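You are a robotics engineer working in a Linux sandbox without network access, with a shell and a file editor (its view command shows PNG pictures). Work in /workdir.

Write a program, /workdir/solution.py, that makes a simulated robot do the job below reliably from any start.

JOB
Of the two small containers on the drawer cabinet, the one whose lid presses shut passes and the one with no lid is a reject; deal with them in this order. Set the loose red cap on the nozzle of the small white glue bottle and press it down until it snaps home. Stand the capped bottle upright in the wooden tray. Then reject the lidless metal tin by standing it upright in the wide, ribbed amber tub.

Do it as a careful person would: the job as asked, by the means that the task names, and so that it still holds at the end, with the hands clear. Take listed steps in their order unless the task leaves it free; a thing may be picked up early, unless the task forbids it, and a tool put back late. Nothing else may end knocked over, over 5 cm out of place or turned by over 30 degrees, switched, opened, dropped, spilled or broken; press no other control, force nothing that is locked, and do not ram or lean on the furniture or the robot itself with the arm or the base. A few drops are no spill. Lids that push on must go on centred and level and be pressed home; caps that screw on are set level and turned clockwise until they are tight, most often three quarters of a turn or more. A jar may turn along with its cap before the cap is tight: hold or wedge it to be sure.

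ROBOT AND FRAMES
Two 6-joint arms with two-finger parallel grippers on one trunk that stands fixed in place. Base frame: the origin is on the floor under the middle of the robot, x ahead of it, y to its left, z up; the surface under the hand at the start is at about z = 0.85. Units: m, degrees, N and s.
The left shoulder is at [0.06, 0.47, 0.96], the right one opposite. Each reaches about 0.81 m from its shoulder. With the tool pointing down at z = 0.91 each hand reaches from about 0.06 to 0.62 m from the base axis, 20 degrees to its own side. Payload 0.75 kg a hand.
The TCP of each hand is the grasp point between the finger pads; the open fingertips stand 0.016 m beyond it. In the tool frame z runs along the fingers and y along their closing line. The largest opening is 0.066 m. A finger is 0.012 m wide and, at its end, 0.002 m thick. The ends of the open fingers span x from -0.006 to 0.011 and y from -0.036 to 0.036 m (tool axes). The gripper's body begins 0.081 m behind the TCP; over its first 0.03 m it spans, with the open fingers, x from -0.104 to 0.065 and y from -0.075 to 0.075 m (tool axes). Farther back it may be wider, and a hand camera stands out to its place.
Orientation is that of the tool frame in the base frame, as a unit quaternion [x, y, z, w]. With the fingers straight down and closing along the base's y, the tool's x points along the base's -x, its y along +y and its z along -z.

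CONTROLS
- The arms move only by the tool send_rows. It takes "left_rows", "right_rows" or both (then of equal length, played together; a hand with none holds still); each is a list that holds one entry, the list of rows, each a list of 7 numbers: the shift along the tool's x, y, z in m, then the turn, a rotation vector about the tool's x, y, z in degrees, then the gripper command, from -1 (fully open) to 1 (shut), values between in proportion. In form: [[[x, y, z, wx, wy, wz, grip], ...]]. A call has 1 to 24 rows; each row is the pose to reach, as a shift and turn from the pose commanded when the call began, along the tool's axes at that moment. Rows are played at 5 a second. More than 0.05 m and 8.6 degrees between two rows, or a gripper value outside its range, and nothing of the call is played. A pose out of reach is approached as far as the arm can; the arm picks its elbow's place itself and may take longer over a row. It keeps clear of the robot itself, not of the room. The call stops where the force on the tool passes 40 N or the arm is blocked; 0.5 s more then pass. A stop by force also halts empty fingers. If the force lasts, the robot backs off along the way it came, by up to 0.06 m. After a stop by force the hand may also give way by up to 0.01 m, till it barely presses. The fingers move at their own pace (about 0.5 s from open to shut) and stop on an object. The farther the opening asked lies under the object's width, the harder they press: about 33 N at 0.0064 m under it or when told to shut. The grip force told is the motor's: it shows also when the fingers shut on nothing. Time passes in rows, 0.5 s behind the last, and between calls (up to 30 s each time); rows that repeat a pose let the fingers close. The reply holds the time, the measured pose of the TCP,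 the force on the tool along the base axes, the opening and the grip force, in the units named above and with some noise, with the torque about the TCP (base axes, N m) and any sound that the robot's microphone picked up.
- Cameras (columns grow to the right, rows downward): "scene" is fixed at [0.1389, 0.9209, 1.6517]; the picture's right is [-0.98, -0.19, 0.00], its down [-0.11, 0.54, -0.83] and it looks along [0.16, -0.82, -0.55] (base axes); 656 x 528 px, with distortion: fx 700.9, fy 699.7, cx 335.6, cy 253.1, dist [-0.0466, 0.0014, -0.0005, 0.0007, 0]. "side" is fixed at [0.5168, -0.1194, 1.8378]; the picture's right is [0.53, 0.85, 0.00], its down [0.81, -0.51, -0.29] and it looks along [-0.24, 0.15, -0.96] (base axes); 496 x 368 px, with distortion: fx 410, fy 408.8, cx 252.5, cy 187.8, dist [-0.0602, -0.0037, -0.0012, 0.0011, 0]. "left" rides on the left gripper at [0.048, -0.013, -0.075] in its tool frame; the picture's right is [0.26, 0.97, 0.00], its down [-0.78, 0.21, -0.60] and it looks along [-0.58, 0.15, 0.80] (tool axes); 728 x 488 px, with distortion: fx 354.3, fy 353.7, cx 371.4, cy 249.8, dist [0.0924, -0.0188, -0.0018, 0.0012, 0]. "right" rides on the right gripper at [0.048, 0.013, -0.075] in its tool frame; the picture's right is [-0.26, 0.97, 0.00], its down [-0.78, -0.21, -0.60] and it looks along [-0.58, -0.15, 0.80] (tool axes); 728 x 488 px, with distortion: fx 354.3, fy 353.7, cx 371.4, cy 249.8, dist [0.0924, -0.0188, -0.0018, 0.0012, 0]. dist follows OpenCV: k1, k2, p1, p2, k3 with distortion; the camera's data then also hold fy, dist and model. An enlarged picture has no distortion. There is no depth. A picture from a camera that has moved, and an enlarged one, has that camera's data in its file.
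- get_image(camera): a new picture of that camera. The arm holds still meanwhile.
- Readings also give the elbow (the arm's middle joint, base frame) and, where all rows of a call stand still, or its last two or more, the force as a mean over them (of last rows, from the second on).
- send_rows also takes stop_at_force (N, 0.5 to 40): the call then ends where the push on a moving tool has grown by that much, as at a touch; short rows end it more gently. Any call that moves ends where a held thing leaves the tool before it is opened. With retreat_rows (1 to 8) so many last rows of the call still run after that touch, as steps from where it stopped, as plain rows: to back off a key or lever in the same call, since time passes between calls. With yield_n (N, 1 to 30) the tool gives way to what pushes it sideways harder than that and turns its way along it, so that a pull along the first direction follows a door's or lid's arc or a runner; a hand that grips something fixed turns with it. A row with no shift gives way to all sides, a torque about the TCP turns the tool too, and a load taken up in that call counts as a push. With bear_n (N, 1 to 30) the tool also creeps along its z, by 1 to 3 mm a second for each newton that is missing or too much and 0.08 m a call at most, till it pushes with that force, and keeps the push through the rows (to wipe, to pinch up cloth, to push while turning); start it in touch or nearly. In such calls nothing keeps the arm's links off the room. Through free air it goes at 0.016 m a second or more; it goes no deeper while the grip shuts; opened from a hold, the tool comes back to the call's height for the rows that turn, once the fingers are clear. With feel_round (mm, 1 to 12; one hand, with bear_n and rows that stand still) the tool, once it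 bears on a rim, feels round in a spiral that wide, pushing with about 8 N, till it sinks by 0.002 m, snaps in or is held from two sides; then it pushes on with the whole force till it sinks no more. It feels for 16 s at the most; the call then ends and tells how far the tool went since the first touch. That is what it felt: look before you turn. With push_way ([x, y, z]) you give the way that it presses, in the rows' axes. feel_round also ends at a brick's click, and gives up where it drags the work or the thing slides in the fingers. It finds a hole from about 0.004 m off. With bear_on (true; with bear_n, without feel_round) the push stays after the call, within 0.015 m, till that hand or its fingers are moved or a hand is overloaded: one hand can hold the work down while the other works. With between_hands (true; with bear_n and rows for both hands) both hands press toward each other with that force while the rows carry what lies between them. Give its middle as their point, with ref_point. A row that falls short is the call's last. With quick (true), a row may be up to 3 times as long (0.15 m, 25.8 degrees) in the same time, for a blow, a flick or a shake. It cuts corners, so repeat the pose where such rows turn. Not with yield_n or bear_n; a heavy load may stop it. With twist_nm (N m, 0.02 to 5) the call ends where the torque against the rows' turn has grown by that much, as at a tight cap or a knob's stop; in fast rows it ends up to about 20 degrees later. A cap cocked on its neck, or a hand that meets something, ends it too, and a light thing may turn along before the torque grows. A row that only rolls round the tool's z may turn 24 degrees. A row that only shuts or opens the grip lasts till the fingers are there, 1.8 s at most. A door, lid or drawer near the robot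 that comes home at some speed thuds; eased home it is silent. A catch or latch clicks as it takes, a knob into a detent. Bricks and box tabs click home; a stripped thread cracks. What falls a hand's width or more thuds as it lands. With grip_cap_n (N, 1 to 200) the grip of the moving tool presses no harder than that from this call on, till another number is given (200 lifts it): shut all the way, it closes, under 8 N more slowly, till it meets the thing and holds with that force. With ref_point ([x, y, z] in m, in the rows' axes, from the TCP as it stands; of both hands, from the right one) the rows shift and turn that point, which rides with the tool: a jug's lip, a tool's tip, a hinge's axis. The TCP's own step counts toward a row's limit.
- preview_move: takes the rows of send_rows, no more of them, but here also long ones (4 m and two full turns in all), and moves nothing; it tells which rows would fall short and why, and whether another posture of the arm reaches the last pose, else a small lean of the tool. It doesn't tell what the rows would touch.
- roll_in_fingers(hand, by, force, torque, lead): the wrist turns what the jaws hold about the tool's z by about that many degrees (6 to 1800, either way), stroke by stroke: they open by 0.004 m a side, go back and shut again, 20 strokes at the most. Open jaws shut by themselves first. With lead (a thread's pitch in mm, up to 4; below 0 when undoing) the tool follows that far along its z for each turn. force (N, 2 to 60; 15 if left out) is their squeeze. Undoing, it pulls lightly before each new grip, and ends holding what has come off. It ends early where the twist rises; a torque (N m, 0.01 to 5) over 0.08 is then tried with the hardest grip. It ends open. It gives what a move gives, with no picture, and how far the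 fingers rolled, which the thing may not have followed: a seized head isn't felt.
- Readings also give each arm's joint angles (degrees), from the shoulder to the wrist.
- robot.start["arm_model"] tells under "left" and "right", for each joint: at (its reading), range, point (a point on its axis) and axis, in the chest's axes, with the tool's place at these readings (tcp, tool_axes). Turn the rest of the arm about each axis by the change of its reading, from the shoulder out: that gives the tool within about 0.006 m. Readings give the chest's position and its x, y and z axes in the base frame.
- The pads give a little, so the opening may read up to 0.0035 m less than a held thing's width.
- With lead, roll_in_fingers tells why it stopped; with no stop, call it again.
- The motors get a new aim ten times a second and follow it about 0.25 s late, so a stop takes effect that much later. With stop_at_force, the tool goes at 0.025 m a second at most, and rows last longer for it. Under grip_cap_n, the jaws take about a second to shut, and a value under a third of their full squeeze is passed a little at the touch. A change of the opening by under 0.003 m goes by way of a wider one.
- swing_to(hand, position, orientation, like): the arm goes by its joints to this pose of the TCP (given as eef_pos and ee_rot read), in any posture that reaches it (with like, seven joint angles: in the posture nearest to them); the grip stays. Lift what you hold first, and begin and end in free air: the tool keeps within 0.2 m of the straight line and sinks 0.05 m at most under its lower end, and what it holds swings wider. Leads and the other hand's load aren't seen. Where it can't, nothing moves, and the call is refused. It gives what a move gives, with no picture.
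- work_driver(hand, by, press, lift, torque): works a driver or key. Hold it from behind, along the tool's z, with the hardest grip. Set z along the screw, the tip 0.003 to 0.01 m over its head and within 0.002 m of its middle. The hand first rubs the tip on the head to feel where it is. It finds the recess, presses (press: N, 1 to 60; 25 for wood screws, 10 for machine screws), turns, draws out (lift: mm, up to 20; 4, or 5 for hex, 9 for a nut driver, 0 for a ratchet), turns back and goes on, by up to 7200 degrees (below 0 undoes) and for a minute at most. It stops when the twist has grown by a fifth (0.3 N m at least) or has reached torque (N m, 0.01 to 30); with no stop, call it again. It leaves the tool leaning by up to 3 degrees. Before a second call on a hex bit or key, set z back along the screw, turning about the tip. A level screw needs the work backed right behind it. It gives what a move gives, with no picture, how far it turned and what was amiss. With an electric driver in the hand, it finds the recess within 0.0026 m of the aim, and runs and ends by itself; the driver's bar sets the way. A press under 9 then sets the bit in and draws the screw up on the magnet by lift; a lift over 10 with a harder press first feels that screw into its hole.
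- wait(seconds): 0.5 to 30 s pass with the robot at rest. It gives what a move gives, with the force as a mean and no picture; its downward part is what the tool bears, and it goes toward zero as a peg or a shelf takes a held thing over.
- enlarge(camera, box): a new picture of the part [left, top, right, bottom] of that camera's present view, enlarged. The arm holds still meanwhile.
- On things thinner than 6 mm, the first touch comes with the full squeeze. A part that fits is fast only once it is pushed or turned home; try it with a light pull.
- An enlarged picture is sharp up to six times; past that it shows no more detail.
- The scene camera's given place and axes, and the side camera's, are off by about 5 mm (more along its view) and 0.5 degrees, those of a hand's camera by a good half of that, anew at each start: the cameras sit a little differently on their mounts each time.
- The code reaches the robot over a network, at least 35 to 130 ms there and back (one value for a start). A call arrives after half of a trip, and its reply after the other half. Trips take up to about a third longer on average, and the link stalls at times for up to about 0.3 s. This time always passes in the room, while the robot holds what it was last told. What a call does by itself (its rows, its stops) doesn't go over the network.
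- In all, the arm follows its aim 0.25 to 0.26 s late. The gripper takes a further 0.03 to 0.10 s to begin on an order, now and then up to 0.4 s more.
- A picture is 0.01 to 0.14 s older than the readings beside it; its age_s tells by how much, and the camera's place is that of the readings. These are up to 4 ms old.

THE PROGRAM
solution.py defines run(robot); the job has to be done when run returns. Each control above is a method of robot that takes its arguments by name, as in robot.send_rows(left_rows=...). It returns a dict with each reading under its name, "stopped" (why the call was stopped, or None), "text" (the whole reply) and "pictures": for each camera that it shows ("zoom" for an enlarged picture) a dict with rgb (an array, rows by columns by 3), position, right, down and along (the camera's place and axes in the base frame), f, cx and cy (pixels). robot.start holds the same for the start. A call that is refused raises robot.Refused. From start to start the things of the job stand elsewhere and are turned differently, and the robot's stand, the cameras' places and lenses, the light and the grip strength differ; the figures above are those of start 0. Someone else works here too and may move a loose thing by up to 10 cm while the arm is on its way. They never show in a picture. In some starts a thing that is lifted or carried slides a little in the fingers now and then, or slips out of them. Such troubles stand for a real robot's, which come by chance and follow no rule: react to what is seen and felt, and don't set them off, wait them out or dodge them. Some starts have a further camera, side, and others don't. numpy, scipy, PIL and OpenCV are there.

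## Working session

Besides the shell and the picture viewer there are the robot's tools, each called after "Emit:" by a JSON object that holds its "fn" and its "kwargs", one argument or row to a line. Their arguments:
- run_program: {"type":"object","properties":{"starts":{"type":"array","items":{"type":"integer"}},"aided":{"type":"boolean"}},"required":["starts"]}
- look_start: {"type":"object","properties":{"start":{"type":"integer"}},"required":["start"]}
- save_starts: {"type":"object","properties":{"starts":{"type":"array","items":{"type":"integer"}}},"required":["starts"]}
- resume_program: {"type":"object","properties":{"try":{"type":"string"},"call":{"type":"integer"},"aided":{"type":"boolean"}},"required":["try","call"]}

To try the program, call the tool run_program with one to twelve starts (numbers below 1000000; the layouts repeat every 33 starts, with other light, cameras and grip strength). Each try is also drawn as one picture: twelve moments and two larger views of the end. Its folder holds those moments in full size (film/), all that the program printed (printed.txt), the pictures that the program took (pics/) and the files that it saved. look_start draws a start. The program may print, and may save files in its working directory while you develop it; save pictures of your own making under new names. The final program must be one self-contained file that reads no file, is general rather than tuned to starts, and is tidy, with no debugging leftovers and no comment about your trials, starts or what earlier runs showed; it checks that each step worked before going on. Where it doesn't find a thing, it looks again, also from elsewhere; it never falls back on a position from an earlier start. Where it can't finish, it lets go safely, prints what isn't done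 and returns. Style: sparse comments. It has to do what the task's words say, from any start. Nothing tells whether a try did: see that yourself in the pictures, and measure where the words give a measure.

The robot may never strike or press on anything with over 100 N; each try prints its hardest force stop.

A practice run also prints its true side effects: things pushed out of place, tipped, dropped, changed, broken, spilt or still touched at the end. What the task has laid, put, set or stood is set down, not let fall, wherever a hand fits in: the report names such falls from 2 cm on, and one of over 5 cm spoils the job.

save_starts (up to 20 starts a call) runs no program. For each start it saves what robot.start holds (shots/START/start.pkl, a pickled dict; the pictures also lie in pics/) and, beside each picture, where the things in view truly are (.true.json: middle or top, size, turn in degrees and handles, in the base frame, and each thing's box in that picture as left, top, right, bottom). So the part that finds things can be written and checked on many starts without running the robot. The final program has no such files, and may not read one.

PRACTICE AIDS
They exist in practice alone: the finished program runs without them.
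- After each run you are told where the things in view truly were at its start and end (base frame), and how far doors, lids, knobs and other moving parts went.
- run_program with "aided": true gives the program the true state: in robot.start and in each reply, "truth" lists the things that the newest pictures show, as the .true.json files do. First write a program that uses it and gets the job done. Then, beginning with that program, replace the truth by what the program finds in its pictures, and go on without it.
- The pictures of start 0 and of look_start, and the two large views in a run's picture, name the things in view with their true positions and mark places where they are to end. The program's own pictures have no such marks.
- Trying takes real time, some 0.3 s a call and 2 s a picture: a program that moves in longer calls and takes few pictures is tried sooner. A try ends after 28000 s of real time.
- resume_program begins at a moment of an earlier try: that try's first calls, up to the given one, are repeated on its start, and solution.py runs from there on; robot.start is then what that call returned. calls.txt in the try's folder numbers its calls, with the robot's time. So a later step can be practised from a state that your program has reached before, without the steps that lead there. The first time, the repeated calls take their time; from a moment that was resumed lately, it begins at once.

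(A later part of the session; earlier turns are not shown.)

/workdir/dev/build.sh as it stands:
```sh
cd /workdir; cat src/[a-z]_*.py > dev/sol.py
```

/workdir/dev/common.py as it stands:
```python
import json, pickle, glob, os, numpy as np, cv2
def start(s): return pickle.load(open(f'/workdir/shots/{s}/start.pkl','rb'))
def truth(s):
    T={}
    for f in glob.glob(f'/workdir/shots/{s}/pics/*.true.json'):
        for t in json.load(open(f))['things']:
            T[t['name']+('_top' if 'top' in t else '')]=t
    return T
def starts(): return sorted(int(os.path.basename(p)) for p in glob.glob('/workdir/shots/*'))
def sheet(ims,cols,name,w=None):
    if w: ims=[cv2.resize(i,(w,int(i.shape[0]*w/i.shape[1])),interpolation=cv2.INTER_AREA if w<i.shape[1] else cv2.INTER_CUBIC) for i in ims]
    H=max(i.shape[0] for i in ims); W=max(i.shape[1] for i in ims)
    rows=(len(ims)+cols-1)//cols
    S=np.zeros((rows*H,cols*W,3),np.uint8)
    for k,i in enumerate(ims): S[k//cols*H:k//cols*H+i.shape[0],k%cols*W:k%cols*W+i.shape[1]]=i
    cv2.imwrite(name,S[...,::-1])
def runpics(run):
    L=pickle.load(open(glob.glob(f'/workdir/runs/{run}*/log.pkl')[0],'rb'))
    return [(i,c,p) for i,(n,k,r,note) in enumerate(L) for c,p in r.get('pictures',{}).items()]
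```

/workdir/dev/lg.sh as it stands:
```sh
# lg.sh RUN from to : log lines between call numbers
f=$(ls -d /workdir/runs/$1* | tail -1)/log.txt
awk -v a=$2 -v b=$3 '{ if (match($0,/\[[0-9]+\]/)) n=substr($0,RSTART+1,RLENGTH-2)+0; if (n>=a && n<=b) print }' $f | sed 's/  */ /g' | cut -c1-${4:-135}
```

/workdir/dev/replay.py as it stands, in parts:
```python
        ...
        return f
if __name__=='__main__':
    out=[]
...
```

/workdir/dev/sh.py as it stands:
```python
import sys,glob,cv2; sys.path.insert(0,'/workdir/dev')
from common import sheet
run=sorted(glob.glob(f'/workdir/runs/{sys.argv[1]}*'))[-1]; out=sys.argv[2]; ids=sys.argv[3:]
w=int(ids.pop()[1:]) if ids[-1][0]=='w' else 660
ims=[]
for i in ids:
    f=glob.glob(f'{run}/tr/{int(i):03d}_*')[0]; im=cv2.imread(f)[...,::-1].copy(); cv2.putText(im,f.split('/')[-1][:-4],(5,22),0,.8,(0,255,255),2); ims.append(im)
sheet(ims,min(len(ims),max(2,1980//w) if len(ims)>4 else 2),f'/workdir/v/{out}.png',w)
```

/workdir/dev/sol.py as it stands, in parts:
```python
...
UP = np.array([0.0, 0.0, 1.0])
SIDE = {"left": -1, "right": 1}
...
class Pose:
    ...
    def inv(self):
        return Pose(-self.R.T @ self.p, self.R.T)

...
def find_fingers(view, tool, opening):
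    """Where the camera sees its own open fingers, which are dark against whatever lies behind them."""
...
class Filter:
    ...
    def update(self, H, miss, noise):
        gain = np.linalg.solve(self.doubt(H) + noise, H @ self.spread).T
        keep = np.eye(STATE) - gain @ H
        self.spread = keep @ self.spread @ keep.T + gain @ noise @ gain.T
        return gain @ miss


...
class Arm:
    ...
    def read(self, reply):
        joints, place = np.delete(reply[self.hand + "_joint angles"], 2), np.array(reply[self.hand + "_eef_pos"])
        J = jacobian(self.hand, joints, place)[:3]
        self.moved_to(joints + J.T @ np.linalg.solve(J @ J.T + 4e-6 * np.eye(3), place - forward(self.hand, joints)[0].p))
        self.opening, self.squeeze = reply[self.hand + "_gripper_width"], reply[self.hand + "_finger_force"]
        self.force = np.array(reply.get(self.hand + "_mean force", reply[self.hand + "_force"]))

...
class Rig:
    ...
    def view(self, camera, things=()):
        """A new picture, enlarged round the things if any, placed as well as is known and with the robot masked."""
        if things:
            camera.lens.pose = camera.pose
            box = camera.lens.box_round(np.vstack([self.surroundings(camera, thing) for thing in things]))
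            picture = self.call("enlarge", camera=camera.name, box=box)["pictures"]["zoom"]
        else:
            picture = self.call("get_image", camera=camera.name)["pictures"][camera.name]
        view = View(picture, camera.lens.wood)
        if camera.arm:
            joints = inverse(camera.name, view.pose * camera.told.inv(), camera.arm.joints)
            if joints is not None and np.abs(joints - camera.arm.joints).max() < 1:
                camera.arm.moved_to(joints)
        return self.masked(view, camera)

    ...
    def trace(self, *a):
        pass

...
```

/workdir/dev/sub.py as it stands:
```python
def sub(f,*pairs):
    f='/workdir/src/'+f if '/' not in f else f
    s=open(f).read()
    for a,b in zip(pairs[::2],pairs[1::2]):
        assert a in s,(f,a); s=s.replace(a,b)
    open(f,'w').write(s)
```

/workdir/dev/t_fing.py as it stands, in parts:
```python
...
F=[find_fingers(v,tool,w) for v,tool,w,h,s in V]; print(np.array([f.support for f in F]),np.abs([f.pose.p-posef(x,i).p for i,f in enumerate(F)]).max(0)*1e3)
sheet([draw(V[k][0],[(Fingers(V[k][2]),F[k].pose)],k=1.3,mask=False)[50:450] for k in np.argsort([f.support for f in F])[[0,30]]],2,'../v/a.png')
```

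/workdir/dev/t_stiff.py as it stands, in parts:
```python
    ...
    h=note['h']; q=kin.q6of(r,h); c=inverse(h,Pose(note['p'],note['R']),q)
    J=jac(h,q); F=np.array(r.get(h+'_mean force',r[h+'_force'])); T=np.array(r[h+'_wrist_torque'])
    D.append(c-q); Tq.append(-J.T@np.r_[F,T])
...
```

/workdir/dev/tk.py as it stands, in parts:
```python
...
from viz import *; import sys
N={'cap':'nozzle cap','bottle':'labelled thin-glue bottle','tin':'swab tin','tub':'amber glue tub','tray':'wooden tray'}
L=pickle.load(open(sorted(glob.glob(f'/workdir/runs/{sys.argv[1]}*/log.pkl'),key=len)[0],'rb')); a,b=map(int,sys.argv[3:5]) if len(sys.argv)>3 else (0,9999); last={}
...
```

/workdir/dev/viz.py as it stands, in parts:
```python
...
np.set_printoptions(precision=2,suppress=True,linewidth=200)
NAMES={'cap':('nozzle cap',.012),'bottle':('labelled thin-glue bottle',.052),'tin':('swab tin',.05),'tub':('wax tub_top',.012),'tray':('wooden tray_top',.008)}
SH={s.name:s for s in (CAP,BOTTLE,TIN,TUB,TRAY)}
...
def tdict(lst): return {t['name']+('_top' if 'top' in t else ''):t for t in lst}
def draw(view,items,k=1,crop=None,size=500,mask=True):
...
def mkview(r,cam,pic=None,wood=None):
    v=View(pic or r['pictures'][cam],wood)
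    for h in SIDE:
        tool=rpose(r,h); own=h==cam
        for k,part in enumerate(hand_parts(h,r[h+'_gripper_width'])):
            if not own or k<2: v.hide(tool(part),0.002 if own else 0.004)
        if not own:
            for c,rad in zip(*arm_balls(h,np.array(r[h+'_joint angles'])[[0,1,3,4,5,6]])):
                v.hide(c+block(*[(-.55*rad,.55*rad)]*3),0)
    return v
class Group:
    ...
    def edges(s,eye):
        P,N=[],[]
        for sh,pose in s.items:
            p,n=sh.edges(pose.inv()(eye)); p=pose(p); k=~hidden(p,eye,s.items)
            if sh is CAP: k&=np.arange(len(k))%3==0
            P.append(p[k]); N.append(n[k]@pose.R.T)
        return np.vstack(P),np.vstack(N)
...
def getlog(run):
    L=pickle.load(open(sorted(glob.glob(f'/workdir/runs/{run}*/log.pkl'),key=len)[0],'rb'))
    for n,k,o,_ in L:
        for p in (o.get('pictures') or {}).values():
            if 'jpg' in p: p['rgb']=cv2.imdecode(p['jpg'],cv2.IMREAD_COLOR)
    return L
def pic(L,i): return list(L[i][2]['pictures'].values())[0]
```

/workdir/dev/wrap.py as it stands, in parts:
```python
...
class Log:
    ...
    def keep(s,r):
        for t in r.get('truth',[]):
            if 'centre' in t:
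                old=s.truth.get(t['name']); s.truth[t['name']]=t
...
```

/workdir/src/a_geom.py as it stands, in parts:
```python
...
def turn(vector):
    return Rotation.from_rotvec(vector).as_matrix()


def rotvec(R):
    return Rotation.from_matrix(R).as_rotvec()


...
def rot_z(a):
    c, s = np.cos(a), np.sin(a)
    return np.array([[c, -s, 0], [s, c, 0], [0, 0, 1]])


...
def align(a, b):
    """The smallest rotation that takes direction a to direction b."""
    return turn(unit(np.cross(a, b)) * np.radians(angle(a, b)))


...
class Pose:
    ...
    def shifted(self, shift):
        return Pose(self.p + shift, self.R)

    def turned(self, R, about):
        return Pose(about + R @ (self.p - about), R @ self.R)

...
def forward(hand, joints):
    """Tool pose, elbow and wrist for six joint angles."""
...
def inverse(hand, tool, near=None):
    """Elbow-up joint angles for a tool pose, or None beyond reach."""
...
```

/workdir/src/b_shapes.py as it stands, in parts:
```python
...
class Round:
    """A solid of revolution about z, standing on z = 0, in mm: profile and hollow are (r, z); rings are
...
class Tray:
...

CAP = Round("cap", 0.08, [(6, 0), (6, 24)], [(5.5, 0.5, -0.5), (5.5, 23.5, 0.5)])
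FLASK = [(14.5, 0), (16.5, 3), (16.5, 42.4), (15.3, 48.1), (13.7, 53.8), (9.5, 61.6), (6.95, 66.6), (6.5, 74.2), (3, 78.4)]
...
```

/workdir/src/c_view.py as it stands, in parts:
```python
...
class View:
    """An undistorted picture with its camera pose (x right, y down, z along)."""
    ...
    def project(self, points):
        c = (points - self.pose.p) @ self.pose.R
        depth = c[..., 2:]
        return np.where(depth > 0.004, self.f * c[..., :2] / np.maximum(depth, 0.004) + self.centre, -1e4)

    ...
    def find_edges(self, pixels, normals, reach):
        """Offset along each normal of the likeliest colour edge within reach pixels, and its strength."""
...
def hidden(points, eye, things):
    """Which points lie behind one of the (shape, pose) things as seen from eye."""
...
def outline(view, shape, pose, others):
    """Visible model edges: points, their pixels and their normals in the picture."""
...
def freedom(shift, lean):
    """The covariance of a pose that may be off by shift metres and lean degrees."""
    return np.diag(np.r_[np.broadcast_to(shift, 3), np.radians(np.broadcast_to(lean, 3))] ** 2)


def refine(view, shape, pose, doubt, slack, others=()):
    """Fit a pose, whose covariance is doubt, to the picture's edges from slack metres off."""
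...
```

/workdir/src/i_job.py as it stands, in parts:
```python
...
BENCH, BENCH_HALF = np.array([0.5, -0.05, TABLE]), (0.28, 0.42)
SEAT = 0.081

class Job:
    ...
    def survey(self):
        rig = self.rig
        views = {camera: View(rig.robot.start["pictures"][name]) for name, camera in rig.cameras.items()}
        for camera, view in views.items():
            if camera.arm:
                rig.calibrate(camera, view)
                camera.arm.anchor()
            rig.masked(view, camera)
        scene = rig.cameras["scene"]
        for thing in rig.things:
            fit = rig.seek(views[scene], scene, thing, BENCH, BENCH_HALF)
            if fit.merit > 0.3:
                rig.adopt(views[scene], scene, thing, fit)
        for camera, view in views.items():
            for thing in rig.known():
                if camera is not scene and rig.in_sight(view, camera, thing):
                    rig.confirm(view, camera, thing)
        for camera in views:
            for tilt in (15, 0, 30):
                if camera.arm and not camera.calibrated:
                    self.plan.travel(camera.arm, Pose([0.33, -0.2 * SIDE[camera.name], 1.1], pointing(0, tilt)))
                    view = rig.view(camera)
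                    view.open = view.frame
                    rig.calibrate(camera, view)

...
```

```bash
cd /workdir/dev && sh lg.sh 013_start4 2 62; python sh.py 013_start4 a 5 34 36 40 48 49 w660
```

```text
 [2] scene f701 tub s0.86 c1.00 v1.00 at [547.4 56.1 912.8] [-0. -0. 1.]
 [2] scene f701 tray s0.81 c0.91 v0.68 at [ 538. -279.6 878.2] [-0. -0. 1.]
 [2] scene f701 tin s0.95 c0.91 v1.00 at [312.4 81.6 901.5] [-0. -0. 1.]
 [2] scene f701 bottle s0.89 c1.00 v0.93 at [359.6 -45.2 901.8] [-0. -0. 1.]
 [2] scene f701 cap s1.00 c0.92 v1.00 at [422.7 -49.5 857.2] [-0. 0. 1.]
 [2] side f468 tub s0.75 c0.92 v1.00 miss [-0.5 -7.8 14.9] [-0.9 -0.1 -0. ] z0.6
 [2] side f468 tray s0.93 c0.75 v1.00 miss [ 5.3 -1.6 6.5] [ 1.7 -2.9 0.2] z1.3
 [2] side f468 tin s0.82 c0.73 v1.00 miss [ -0.9 -1. -11.5] [-2. -1.5 -0. ] z1.2
 [2] side f468 bottle s0.81 c0.70 v1.00 miss [ 9.1 -7.4 23.3] [6.7 2.1 0.1] z2.9
 [2] side f468 cap s1.00 c0.71 v1.00 miss [ 6.5 -14.5 91.1] [6.5 2. 0.1] z1.0
 [2] left f354 tub s0.49 c0.99 v0.60 miss [-35.8 -32.7 13.8] [-0.6 -5.1 0. ] z2.3
 [2] left f354 tin s0.76 c0.93 v1.00 miss [22.4 16.8 -1.1] [ 2.6 -0.7 0. ] z4.9
 [2] left f354 bottle s0.91 c1.00 v0.71 miss [-1.7 7.5 9.8] [1.7 0.4 0. ] z2.7
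 [2] right f354 tray s0.59 c0.97 v0.93 miss [-18.3 22.9 -9.1] [4.2 0.9 3.4] z1.4
 [2] right f354 bottle s0.94 c1.00 v1.00 miss [-10.1 5.6 7.3] [ 1.1 0.5 -0. ] z2.2
 [2] right f354 cap s1.00 c1.00 v0.58 miss [ 14.5 7.5 -26.6] [-0.3 1.8 0. ] z1.3
[2] << survey None tub[ 2.8 -2.2 0.2] tray[ 5.4 -1.1 0. ] tin[ 5.8 -0. 0.2] bottle[ 7.6 -2.4 -1. ] cap[ 6.2 -0.5 0. ]
[2] >> cap_bottle t=14
[2] choose 0.01 right 35.0012 [ 37. 39.5 73.1 38.4 62. -90. ]
[2] >> pick cap t=16
 [6] right f354 tub s0.66 c0.86 v0.44 miss [ 8.3 -3.2 0.8] [ 1.1 -2. 0. ] z0.6
 [6] right f354 tin s0.93 c0.54 v0.64 miss [ -1. -11. -5.] [ 1.2 -1.2 0. ] z1.1
 [6] right f354 bottle s0.90 c0.91 v0.49 miss [-4.8 0.7 0.6] [ 0.1 -0.3 0. ] z1.6
 [7] scene f4536 cap s1.00 c1.00 v1.00 miss [ 17.6 -48.7 -50.9] [5.5 2.1 0.4] z3.5
 [9] right f354 tub s0.64 c0.53 v0.42 miss [ 2.2 -6.1 1.2] [1.6 0.9 0. ] z1.5
 [9] right f354 tin s0.90 c0.50 v0.59 miss [-1.7 -3.9 -1.1] [1.4 0.8 0. ] z2.0
 [9] right f354 bottle s0.87 c0.91 v0.59 miss [-1.1 0.9 -0.9] [1.2 1.1 0. ] z1.7
 [9] right f354 cap s1.00 c1.00 v1.00 miss [ -2.3 7.4 -11.1] [-4.6 -0.4 -1.3] z3.5
 [10] right f1752 cap s1.00 c1.00 v1.00 miss [-1.5 7. -8. ] [-2.1 0.6 17.7] z4.6
 [13] right f1337 cap s1.00 c1.00 v1.00 miss [-0.7 4.9 -5. ] [-3.8 0.3 14. ] z3.7
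 [18] right f1228 cap s0.89 c1.00 v1.00 miss [-1.1 2.8 -1.6] [-3.7 -0.1 10.2] z2.4
 [21] right f1332 cap s0.87 c1.00 v1.00 miss [-0.1 1.8 -1.4] [-3.5 -0.3 8.6] z2.3
 [25] right f1302 cap s0.87 c1.00 v1.00 miss [-0. 1.6 -0.9] [-3.5 -0.3 11.1] z2.0
 [28] right f1294 cap s0.86 c1.00 v1.00 miss [-0.2 1.2 -0.4] [-3.2 -0.3 12.1] z1.7
[29] grip 0.0103 21.8
 [31] right f1196 cap s0.97 c0.99 v1.00 miss [ 1. -0.9 -0.8] [-0.9 -0.5 4.2] z1.0
[31] << pick cap None tub[ 1.6 -7.4 0.4] tray[ 0.7 -7.8 0. ] tin[ 1.5 -4.5 0.2] bottle[ 2.4 -7.3 -0.7] cap[ 1.1 -6.3 -1.3]
 [34] right f354 tub s0.49 c0.82 v0.59 miss [ 0.5 -2. -31.2] [ 2.6 -0.3 -0. ] z1.9
 [34] right f354 tin s0.93 c0.98 v0.46 miss [10.8 -0.1 17.9] [ 1. -2.3 0. ] z4.8
 [34] right f354 cap s0.76 c0.99 v1.00 miss [ 1.3 1.1 -0.9] [-2.1 1.7 -7.2] z1.0
 [36] left f354 tub s0.47 c0.78 v0.45 miss [-10.9 0. -26.3] [ 1.6 -1.6 -0. ] z1.3
 [36] left f354 tray s0.68 c0.59 v0.65 miss [ 8.9 -22.6 27. ] [-2.5 -4.3 -1.6] z3.7
 [36] left f354 tin s1.00 c0.73 v0.28 miss [12.7 6.4 1. ] [ 2.7 -5.3 -0. ] z3.7
 [36] left f354 bottle s0.78 c1.00 v1.00 miss [-1.7 9.6 10.6] [ 2.2 -3.7 -0. ] z5.3
 [36] left f354 cap s0.80 c0.63 v0.94 miss [-9.1 -0.5 -9.1] [-4.7 -2.1 -0.5] z4.3
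 [37] left f1245 bottle s0.82 c1.00 v0.90 miss [ 0.6 13.5 16.7] [ 2.8 -1.3 -0. ] z8.5
 [38] side f3088 bottle s0.73 c0.65 v0.97 miss [ 0.3 0.1 14.6] [-0.5 -0.8 -0. ] z2.4
 [39] right f1365 cap s0.89 c0.97 v1.00 miss [-0.2 -0.2 -0. ] [ 1.5 -1. -2.9] z0.9
 [40] left f735 bottle s0.82 c1.00 v1.00 miss [ 0.9 13. 16.5] [ 2.7 -1.3 -0. ] z8.3
 [40] left f735 cap s1.00 c0.91 v0.39 miss [-0.4 -1. -1. ] [ 2.2 0.8 -0.6] z1.3
[40] seat [ -4.1 -3.3 149.1]
 [41] side f3069 bottle s0.72 c0.65 v1.00 miss [ 1.5 -1.7 14.3] [-0.4 -0.6 -0. ] z1.6
 [47] right f1376 cap s0.86 c0.96 v1.00 miss [-0.1 -0.1 0. ] [ 0.3 -0.7 2.7] z0.5
 [48] left f946 bottle s0.73 c1.00 v1.00 miss [ 1.1 12.8 16.6] [ 2.5 -1.2 -0. ] z8.2
 [48] left f946 cap s0.98 c0.84 v0.39 miss [1.4 3.1 0.7] [ 1.4 1.6 -0.8] z1.9
 [49] right f500 bottle s0.78 c1.00 v0.30 miss [ 4.3 -1.3 12.5] [-3.1 -0.6 -0. ] z7.6
[49] seat [-10.4 -3.7 107.7]
 [52] right f1376 cap s0.89 c0.93 v1.00 miss [-0. -0. -0.] [ 0.4 -0.5 1.2] z0.4
 [53] left f952 bottle s0.33 c0.99 v1.00 miss [-6.9 10.7 13.3] [2.5 1. 0. ] z4.7
 [53] left f952 cap s1.00 c0.89 v0.37 miss [0.2 2.2 1.1] [ 1.4 1.3 -0.6] z0.7
 [54] right f496 bottle s0.86 c1.00 v0.28 miss [-2.5 -2.7 10.7] [-2.9 -0.4 -0. ] z5.2
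[54] seat [ -3.2 -1. 106.1]
 [60] right f1376 cap s0.91 c0.91 v1.00 miss [ 0.1 0. -0.1] [ 0.3 -0.3 2.5] z0.4
 [61] left f936 bottle s0.72 c0.99 v1.00 miss [-7.8 10.1 14.7] [-1.4 3.7 0. ] z8.3
 [61] left f936 cap s1.00 c1.00 v0.38 miss [-0.4 1.8 1. ] [ 0.7 1.4 -0.3] z0.7
 [62] right f507 bottle s0.76 c1.00 v0.36 miss [-4. -4. 9.6] [ 0.1 -2.7 0. ] z3.5
[62] seat [ -0.2 0.5 107.8]Traceback (most recent call last):
  File "/workdir/dev/sh.py", line 7, in <module>
    f=glob.glob(f'{run}/tr/{int(i):03d}_*')[0]; im=cv2.imread(f)[...,::-1].copy(); cv2.putText(im,f.split('/')[-1][:-4],(5,22),0,.8,(0,255,255),2); ims.append(im)
      ~~~~~~~~~~~~~~~~~~~~~~~~~~~~~~~~~~~~~^^^
IndexError: list index out of range
```

View /workdir/v/a.png

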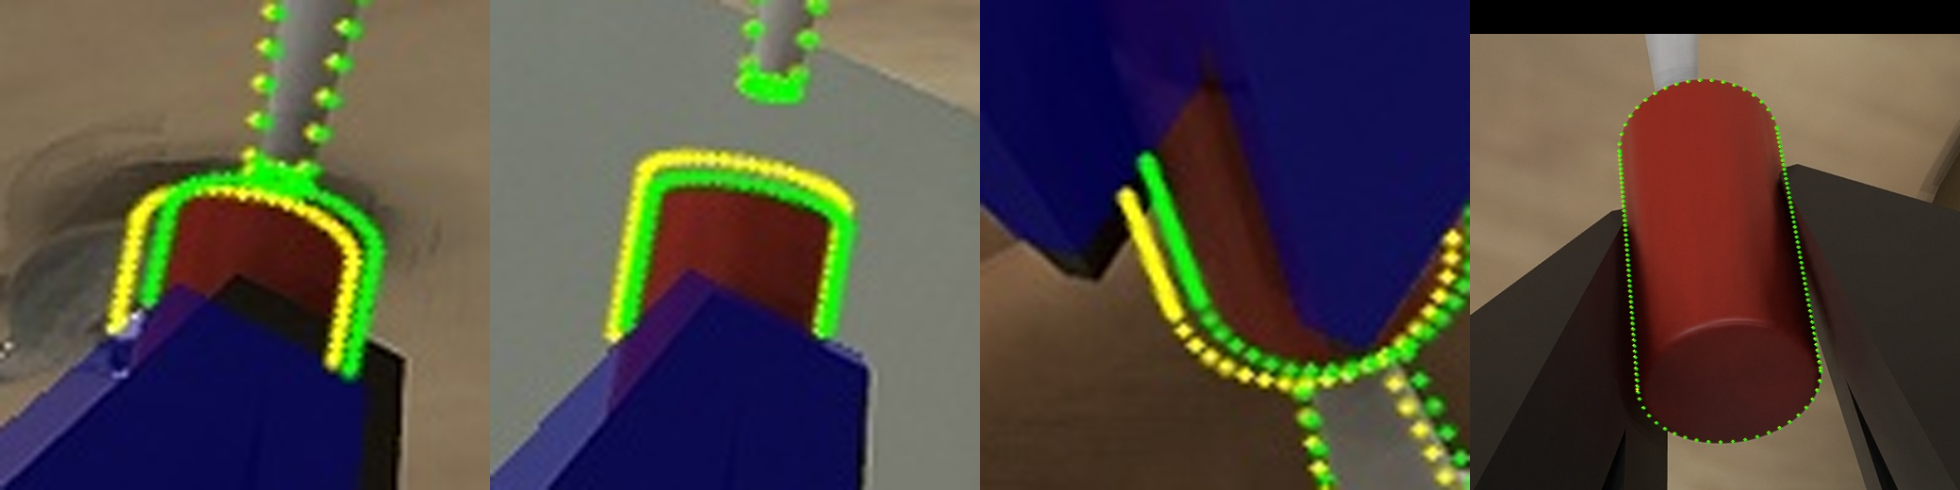

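```bash
cd /workdir/dev && cat > shapefit.py <<'E'
from viz import *; import sys
from scipy.spatial import cKDTree
def load(runs,want):
    out=[]
    for run in runs:
        L=getlog(run); F=pickle.load(open(sorted(glob.glob(f'/workdir/runs/{run}*/fits.pkl'),key=len)[0],'rb'))
        for d in F:
            if d['i']>2 and want(d):
                v=View(pic(L,d['i'])); v.pose=Pose(*d['vpose']); v.open=cv2.imdecode(d['open'],0); v.needs=d['needs']
                if v.open.shape!=v.rgb.shape[:2]: continue
                out.append((v,Pose(*d['pose']),[(SH[n],Pose(p,R)) for n,p,R in d['others']],d))
    return out
def fitshape(make,th,sig,V,its=8,reach0=1.5e-3,reach1=.4e-3):
    th0=th=np.array(th,float); poses=[x[1] for x in V]; n=len(th); sig=np.array(sig,float)
    for it in range(its):
        sh=make(th); alt=[make(th+.05*np.eye(n)[j]) for j in range(n)]; H=np.diag(1/sig**2); g=-(th-th0)/sig**2; res=[]; keep=[]
        for k,(v,p0,others,d) in enumerate(V):
            pose=poses[k]; P,px,m,_=outline(v,sh,pose,others); ce=pose([0,0,sh.height/2]); sc=v.f/((ce-v.pose.p)@v.pose.axis)
            reach=max(2.5,np.geomspace(reach0,reach1,its)[it]*sc); off,st=v.find_edges(px,m,reach); J=np.zeros((len(P),n)); eye=pose.inv()(v.pose.p)
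            for j in range(n):
                Q=pose(alt[j].edges(eye)[0]); dd,ii=cKDTree(Q).query(P); J[:,j]=np.where(dd<.4e-3,((v.project(Q[ii])-px)*m).sum(1)/.05,0)
            J=np.clip(J,-2e-3*sc,2e-3*sc)
            c=(P-v.pose.p)@v.pose.R; sl=v.f/c[:,2:]*np.c_[m,-(m*c[:,:2]).sum(1)/c[:,2]]@v.pose.R.T; K=np.c_[sl,np.cross(P-ce,sl)]
            w=np.clip((st-.02)/.12,0,1)/(1+(off/(.4*reach))**2)**2/max(1.5,sc*1e-4)**2; pr=1/np.r_[[.02]*3,[np.radians(3)]*3]**2
            A=np.linalg.inv((K.T*w)@K+np.diag(pr)); b=K.T@(w*off)-pr*np.r_[ce-p0([0,0,sh.height/2]),rotvec(pose.R@p0.R.T)]; B=(K.T*w)@J
            H+=(J.T*w)@J-B.T@A@B; g+=J.T@(w*off)-B.T@A@b; keep.append((A,b,B,ce)); res+=list(np.abs(off[st>.08])/sc*1e3)
        x=np.linalg.solve(H,g); th=th+x
        for k,(A,b,B,ce) in enumerate(keep): y=A@(b-B@x); poses[k]=poses[k].turned(turn(y[3:]),ce).shifted(y[:3])
    print(len(V),'median res mm',round(np.median(res),3),th); return th,poses
RUNS=['013_start1','013_start4','013_start5','013_start6','013_start8']
if __name__=='__main__':
    ims=[]
    def show(V,ps,sh,ks): ims.extend(draw(V[k][0],[(sh,ps[k])],crop=(sh,ps[k]),size=490,mask=False) for k in ks)
    V=load(RUNS,lambda d:d['name']=='cap' and d['f']>1100 and d['seen']>.95 and d['cam']in SIDE)[::2]
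    cap=lambda t:Round('c',.1,[(t[0],0),(t[0],t[3])],[(t[0]-t[1],t[1],-t[1]),(t[0]-t[2],t[3]-t[2],t[2])])
    th,ps=fitshape(cap,[6,.5,.5,24],[.001,.5,.5,1],V,reach0=.4e-3,reach1=.15e-3)
    V=load(RUNS,lambda d:d['name']=='bottle' and not d['capped'] and d['f']>600 and d['seen']>.75 and d['sup']>.7 and not d['held'])
    def bottle(t): return Round('b',.2,[(t[0],t[1]),(t[0],t[2]),(t[3],48),(t[4],54),(t[5],59),(t[6],63),(t[7],t[8]),(t[9],t[10]),(t[11],t[12]),(t[13],104)],[(t[0]-t[1],t[1],-t[1]),(t[0],t[14],0),(t[0],t[15],0),(t[13],104,0)])
    th,ps=fitshape(bottle,[16.7,3,43,15.7,14,11.5,9.7,7,68,6.6,75.6,3,80,1.4,7.4,39.3],[1]*16,V,its=12,reach0=2.5e-3); show(V,ps,bottle(th),[0,3,7,-1])
    V=load(RUNS,lambda d:d['name']=='tin' and d['seen']>.4 and d['sup']>.7 and (d['f']>400))[::2]
    tin=lambda t:Round('c',.3,[(t[0],t[1]),(t[0],t[3])],[(t[0]-t[1],t[1],-t[1]),(t[2],t[3],0)])
    th,ps=fitshape(tin,[31.7,2,31,100],[1,1,1,.001],V,reach1=.7e-3); show(V,ps,tin(th),[0,-1])
    V=load(RUNS,lambda d:d['name']=='tub' and d['seen']>.6)
    tub=lambda t:Round('c',1,[(t[0],2),(t[1],38),(t[2],75),(t[3],t[4])],[(t[0]-2,2,-2),(t[1],t[7],0),(t[2],t[8],0),(t[3],t[4],0),(t[5],t[6],0)])
    th,ps=fitshape(tub,[91.5,91,89.5,87.3,114,75.7,114,37.8,75],[.5,2,2,2,1,2,2,2,2],V,its=10,reach0=5e-3,reach1=1.5e-3); show(V,ps,tub(th),[int(np.argmax([x[3]['f'] for x in V])),0])
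    sheet(ims,4,'../v/a.png')
E
python shapefit.py
```

```text
33 median res mm 0.021 [ 6.    0.23  0.51 24.53]
41 median res mm 0.062 [16.67  4.86 43.54 15.57 14.15 11.65  9.4   6.88 68.3   6.47 75.44  2.95 79.9   1.35  7.85 39.61]
13 median res mm 0.034 [ 31.76   1.96  30.79 100.  ]
20 median res mm 0.218 [ 91.94  91.52  90.21  87.71 112.27  75.74 112.24  40.    76.69]
```

View /workdir/v/a.png

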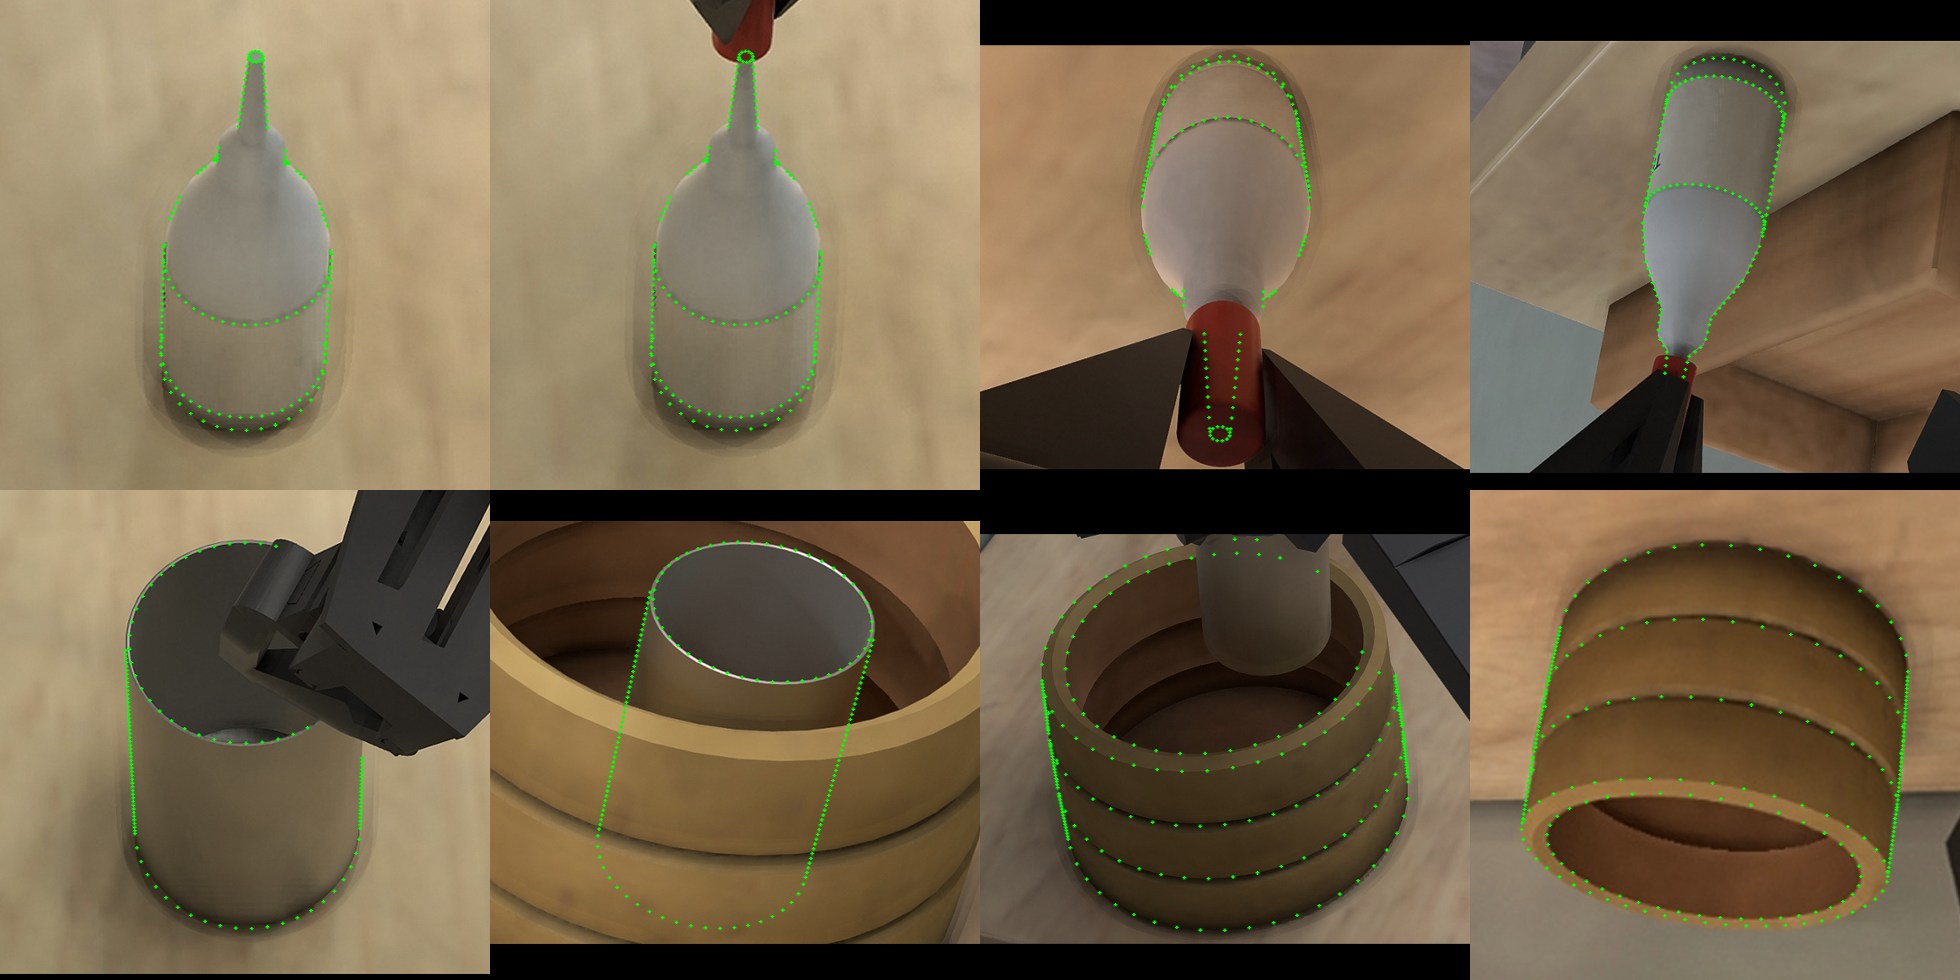

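```bash
cd /workdir/dev && python - <<'E'
s=open('/workdir/src/b_shapes.py').read(); a=s.index('CAP = Round')
s=s[:a]+'''FLASK = [(16.67, 4), (16.67, 43.5), (15.57, 48), (14.15, 54), (11.65, 59), (9.4, 63), (6.88, 68.3), (6.47, 75.4), (2.95, 79.9)]
LABEL = [(12.2, 4.5, -4.5), (16.67, 7.85, 0), (16.67, 39.6, 0)]
CAP = Round("cap", 0.08, [(5.92, 0), (5.92, 24.2)], [(5.7, 0.22, -0.22), (5.42, 23.7, 0.5)])
BOTTLE = Round("bottle", 0.2, FLASK + [(1.35, 104)], LABEL + [(1.35, 104, 0)])
CAPPED = Round("bottle", 0.3, FLASK + [(2.75, 82.9), (5.92, 83), (5.92, 107.2)], LABEL + [(5.7, 83.2, -0.22), (5.42, 106.7, 0.5)])
TIN = Round("tin", 0.35, [(31.76, 2), (31.76, 100)], [(29.8, 2, -2), (30.8, 100, 0)])
TUB = Round("tub", 1.0, [(92, 3), (91.5, 39), (90.2, 76), (87.7, 113), (85, 115)],
            [(90, 3, -2), (91.5, 41, 0), (90.2, 77.7, 0), (87.7, 113.3, 0), (75.7, 113.3, 0)], (75, 12))
TRAY = Tray()
'''
open('/workdir/src/b_shapes.py','w').write(s)
from sub import sub
sub('i_job.py','SEAT = 0.081','SEAT = 0.083')
E
sh build.sh; cat > camtruth.py <<'E'
"""true camera poses of whole hand pictures, from the things at their true places"""
from viz import *; import sys
N={'cap':'nozzle cap','bottle':'labelled thin-glue bottle','tin':'swab tin','tub':'amber glue tub','tray':'wooden tray'}
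class G:
    radius=1;height=0
    def __init__(s,items,o): s.items=items; s.o=o
    def edges(s,eye):
        P,Nn=[],[]; eye=eye+s.o
        for sh,pose in s.items:
            p,n=sh.edges(pose.inv()(eye)); p=pose(p); k=~hidden(p,eye,s.items)
            if sh is CAP: k&=np.arange(len(k))%4==0
            if sh is TRAY or sh is TUB: k&=np.arange(len(k))%2==0
            P.append(p[k]-s.o); Nn.append(n[k]@pose.R.T)
        return np.vstack(P),np.vstack(Nn)
    def distance(s,p): return np.ones(p.shape[:-1])
def one(run):
    L=getlog(run); F=pickle.load(open(sorted(glob.glob(f'/workdir/runs/{run}*/fits.pkl'),key=len)[0],'rb')); T={}; out=[]; rd=L[0][2]; cal={}
    for h in SIDE:
        v=View(rd['pictures'][h]); tool=forward(h,np.delete(rd[h+'_joint angles'],2))[0]; f=find_fingers(v,tool,rd[h+'_gripper_width']); cal[h]=(f.pose.inv()*v.pose,tool.inv()*v.pose)
    for i,(n,k,o,_) in enumerate(L):
        T.update(tdict(o.get('truth',[])))
        if 'left_force' in o: rd=o
        for h in SIDE:
            if not(n=='start' or n=='get_image' and k['camera']==h): continue
            ds=[d for d in F if d['cam']==h and (d['i']==i or i==0 and d['i']==2)]
            if not ds: continue
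            v=View(o['pictures'][h]); told=v.pose; v.open=cv2.imdecode(ds[0]['open'],0); items=[]
            for nm,tn in N.items():
                t=T.get(tn)
                if not t or t['tilt']>0: continue
                z=t['foot_top_z'][0]
                if z>.863: continue
                items.append((SH[nm],Pose([*t['centre'][:2],z],rot_z(np.radians(t['yaw']-90)))))
            best=None
            for d in ds:
                it=[p for s,p in items if s.name==d['name']]
                if not it or d['held']: continue
                vp=Pose(*d['vpose']); fp=Pose(*d['pose']); c=fp([0,0,SH[d['name']].height/2]); tc=it[0]([0,0,SH[d['name']].height/2])
                v.pose=vp.turned(align(fp.axis,UP),c).shifted(tc-c); g=G(items,tc)
                f=refine(v,g,Pose(tc),freedom(.01,4),.012); f=refine(v,g,f.pose,freedom(.03,8),.004)
                if f.pull is not None and (best is None or f.support>best[0].support): best=(f,(f.pose*Pose(-tc)).inv()*v.pose,tc)
            if best and best[0].support>.55:
                f,cam,tc=best; q=inverse(h,told*cal[h][1].inv(),np.delete(rd[h+'_joint angles'],2))
                out.append(dict(run=run,h=h,i=i,q=q,cam=(cam.p,cam.R),mount=(cal[h][0].p,cal[h][0].R),cov=f.scatter,at=tc,sup=f.support,F=rd[h+'_force'],tq=rd[h+'_wrist_torque']))
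    return out
if __name__=='__main__':
    out=[d for r in sys.argv[2:] for d in one(r)]; pickle.dump(out,open(sys.argv[1],'wb'))
E
(python camtruth.py C1.pkl 013_start1 013_start4 013_start5 & python camtruth.py C2.pkl 013_start6 013_start8 013_start7; wait); cat > t_cam2.py <<'E'
from viz import *
np.set_printoptions(precision=1,suppress=True,linewidth=200)
C=pickle.load(open('C1.pkl','rb'))+pickle.load(open('C2.pkl','rb'))
for run in sorted({d['run'] for d in C}):
  for h in SIDE:
    print(run,h)
    for d in [d for d in C if d['run']==run and d['h']==h][:9]:
        tool=Pose(*d['cam'])*Pose(*d['mount']).inv(); q=inverse(h,tool,d['q'])
        if q is not None: print('  %3d'%d['i'],' '.join('%4.0f'%x for x in d['q']),'|',' '.join('%5.1f'%x for x in q-d['q']),'| s%.2f'%d['sup'],np.degrees(np.sqrt(np.trace(d['cov'][3:,3:]))).round(2))
E
python t_cam2.py
```

```text
013_start1 left
    0   60   12   66    0  103   60 |  -0.5   1.0  -1.6  -2.1   2.5  -5.2 | s0.84 0.11
    5   47   31   56    8   83  -28 |   0.4   1.1  -1.8  -2.5   2.6  -4.3 | s0.70 0.13
    8   48   34   65    7   71  -29 |   0.3   1.4  -3.1  -2.4   4.4  -3.8 | s0.58 0.16
   21   58   33   53    2   83    3 |   0.2   0.9  -2.0  -2.1   3.0  -4.6 | s0.87 0.09
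   96   37  -12  108   -3   48   14 |  -0.1   1.2  -1.2  -1.4   2.1  -5.3 | s0.78 0.08
   99   36   -6  114   -5   36   16 |   0.7   1.2  -1.0  -2.6   1.8  -3.7 | s0.67 0.48
  120   57  -23  117    4   48    1 |  -0.3   0.8  -0.5  -1.6   1.7  -5.4 | s0.73 0.07
  127   57  -23  117    4   48    1 |  -0.3   0.8  -0.6  -1.5   1.7  -5.4 | s0.74 0.07
  130   46  -13  108    4   48    0 |   0.1   1.0  -0.7  -2.0   1.7  -4.8 | s0.72 0.09
013_start1 right
    0   60   18   58    0  105   60 |  -1.6  -0.5  -0.4   1.5   1.8   1.3 | s0.78 0.14
   23   64  -13  128   -8   19    8 |  -2.1  -0.5   0.4   6.7   0.5  -3.8 | s0.82 0.08
   60   60   29   44   -1   92   -3 |  -1.7  -0.8   0.6   2.1   1.0   1.6 | s0.70 0.13
   63   60   30   58   -1   77   -3 |  -1.4  -0.7   0.5   2.1   1.0   1.5 | s0.72 0.1
   82   32   30   54   -2   81   -2 |  -4.6   2.9  -4.0   6.2   3.5  -3.1 | s0.56 0.67
013_start4 left
    0   60   17   58    0  105   60 |   0.1  -0.3   1.0   0.3  -1.0   6.8 | s0.79 0.1
   36   42    8   95   31   56  -67 |   0.2   0.1   0.2   0.4  -0.8   7.1 | s0.77 0.08
   82   42    8   95   31   56  -67 |   0.3   0.0   0.5   0.4  -1.2   7.2 | s0.79 0.08
   88   61   -1  107   -2   41   -3 |   0.3   0.2   0.2  -0.2  -0.8   7.4 | s0.78 0.08
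  140   54   -1   92   -1   65   -3 |   0.0  -0.0   0.6   0.4  -1.0   6.8 | s0.74 0.09
  143   54    3   99   -3   53   -2 |   0.1   0.1   0.2   0.4  -0.6   6.9 | s0.74 0.07
  157   40   34   40   -1   76   -6 |  -0.1  -1.0   2.7   0.6  -2.4   6.3 | s0.60 0.27
013_start4 right
    0   50    9   64    0  107   50 |   1.1   1.6  -1.6  -3.8   2.0   3.3 | s0.82 0.18
    6   33   29   64   38   79  -83 |   0.7   2.3  -2.8  -3.4   2.3   4.0 | s0.86 0.1
    9   36   31   73   38   67  -89 |   0.6   2.1  -2.6  -3.9   2.3   4.2 | s0.76 0.11
   34   56    8   95   -2   40    6 |   0.5   1.5  -1.0  -3.3   1.8   2.7 | s0.85 0.1
   86   55   13   88    0   44    6 |   0.4   1.5  -1.2  -3.2   2.2   2.6 | s0.82 0.1
013_start5 left
    0   61   25   46    0  110   61 |   1.1  -0.5   1.8  -1.9  -2.3   1.7 | s0.73 0.11
   24   55    8   89   -1   49    4 |   1.1  -0.1   1.4  -2.4  -2.5   2.3 | s0.78 0.12
   67   51   -8   99    1   64    0 |   1.0  -0.1   0.8  -1.8  -1.6   1.8 | s0.78 0.1
   70   50   -2  106    1   51   -0 |   1.0   0.0   0.7  -1.8  -1.5   1.9 | s0.74 0.09
013_start5 right
    0   60   10   69   -0  102   60 |  -1.1   0.8  -1.2   0.9   2.2  -1.7 | s0.74 0.22
    7   61   22   71   -1   70    1 |  -0.9   0.6  -0.8   1.0   2.2  -1.4 | s0.76 0.13
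   10   62   27   77   -1   60    2 |  -1.0   0.5  -1.1   1.2   3.0  -1.7 | s0.75 0.19
   22   41   35   50   -1   78    1 |  -0.8   1.9  -3.0   1.2   3.3  -1.8 | s0.73 0.19
   54   34    6   88   -3   70    3 |  -2.5   2.6  -1.9   4.0   2.2  -3.5 | s0.56 0.35
013_start6 left
    0   49    4   70    0  107   49 |  -0.7   0.3  -0.1   1.4   0.4  -2.9 | s0.83 0.13
013_start6 right
    0   61   20   54   -0  107   61 |  -3.4  -3.0   3.1  10.7  -2.6  -1.8 | s0.69 0.28
   13   69   47   56  -42   46   57 |  -3.1  -3.8   5.4   9.8  -3.8  -0.3 | s0.81 0.12
013_start7 left
    0   60   17   59    0  105   60 |   0.3  -0.5   1.4   0.2  -1.0   0.7 | s0.87 0.5
   24   55   14   95   -4   26    4 |  -0.7  -0.3   1.1   0.4  -0.8   0.7 | s0.77 0.09
   67   37   -1  101   15   38  -23 |  -0.8  -0.0   0.6   1.4  -0.6   0.3 | s0.75 0.07
   70   38    7  103   19   27  -28 |  -0.6  -0.2   0.8   0.7  -0.9   0.7 | s0.69 0.07
  105   36   -1  102   17   37  -27 |  -0.8  -0.1   0.8   1.4  -0.8   0.2 | s0.77 0.06
  108   37    7  104   21   26  -31 |  -0.7  -0.4   1.0   0.9  -1.1   0.5 | s0.70 0.07
  136   36    1   99   17   37  -26 |  -0.8  -0.1   0.7   1.2  -0.6   0.5 | s0.78 0.07
  139   37    8  103   21   26  -31 |  -0.5  -0.3   0.9   0.5  -1.0   1.0 | s0.65 0.07
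  169   36    1  100   17   38  -26 |  -0.8  -0.1   0.7   1.5  -0.8   0.2 | s0.75 0.07
013_start7 right
    6   54   36   49   -1   80    3 |   0.3  -1.2   1.9   0.5  -2.2  -0.8 | s0.80 0.09
    9   53   39   57   -2   71    5 |   0.3  -1.2   2.1   0.3  -2.5  -0.9 | s0.82 0.09
   22   41   31   57   -2   75    2 |   0.1  -0.9   1.2   0.6  -1.6  -1.0 | s0.79 0.09
013_start8 left
    0   62   42   15    0  123   62 |   0.1  -3.5   7.4  -1.5  -3.3   0.4 | s0.74 0.11
   22   72   12   99   -3   23    7 |   0.2   0.7  -0.4  -1.5   0.1   0.5 | s0.84 0.21
   61   72   10  100   -3   25    5 |   0.1   0.6  -0.2  -1.2  -0.0   0.1 | s0.79 0.23
  105   54   -3   95   -1   64    4 |  -0.3   0.8  -0.6  -1.0   0.8  -0.3 | s0.79 0.09
  108   54    1  103   -1   51    4 |  -0.1   0.8  -0.9  -1.1   1.0  -0.3 | s0.71 0.08
  121   54   12   76    4   67   -7 |  -0.0   0.8  -0.8  -1.2   0.8   0.1 | s0.73 0.09
  124   54   16   83    4   56   -8 |   0.0   0.9  -1.0  -1.1   1.0   0.0 | s0.69 0.09
013_start8 right
    0   49   -2   73   -0  109   49 |   0.6  -0.8   0.7   0.5  -1.7  -1.1 | s0.79 0.15
    5   59   23   70    2   74  -10 |   0.3  -0.4   0.7   0.3  -1.9  -1.2 | s0.77 0.14
    8   59   28   76    3   63  -10 |   0.3  -0.9   1.6   0.4  -2.7  -1.5 | s0.75 0.12
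   20   49   -6  107   -1   64    1 |   0.5  -0.8   0.7   0.3  -1.5  -1.0 | s0.75 0.09
   59   49   -6  109   -1   62    1 |   0.6  -0.7   0.8   0.1  -1.7  -0.8 | s0.75 0.08
   93   29   15   76    4   83   -0 |  -2.4  -3.5   7.0   3.4  -6.4  -4.7 | s0.57 0.57
```

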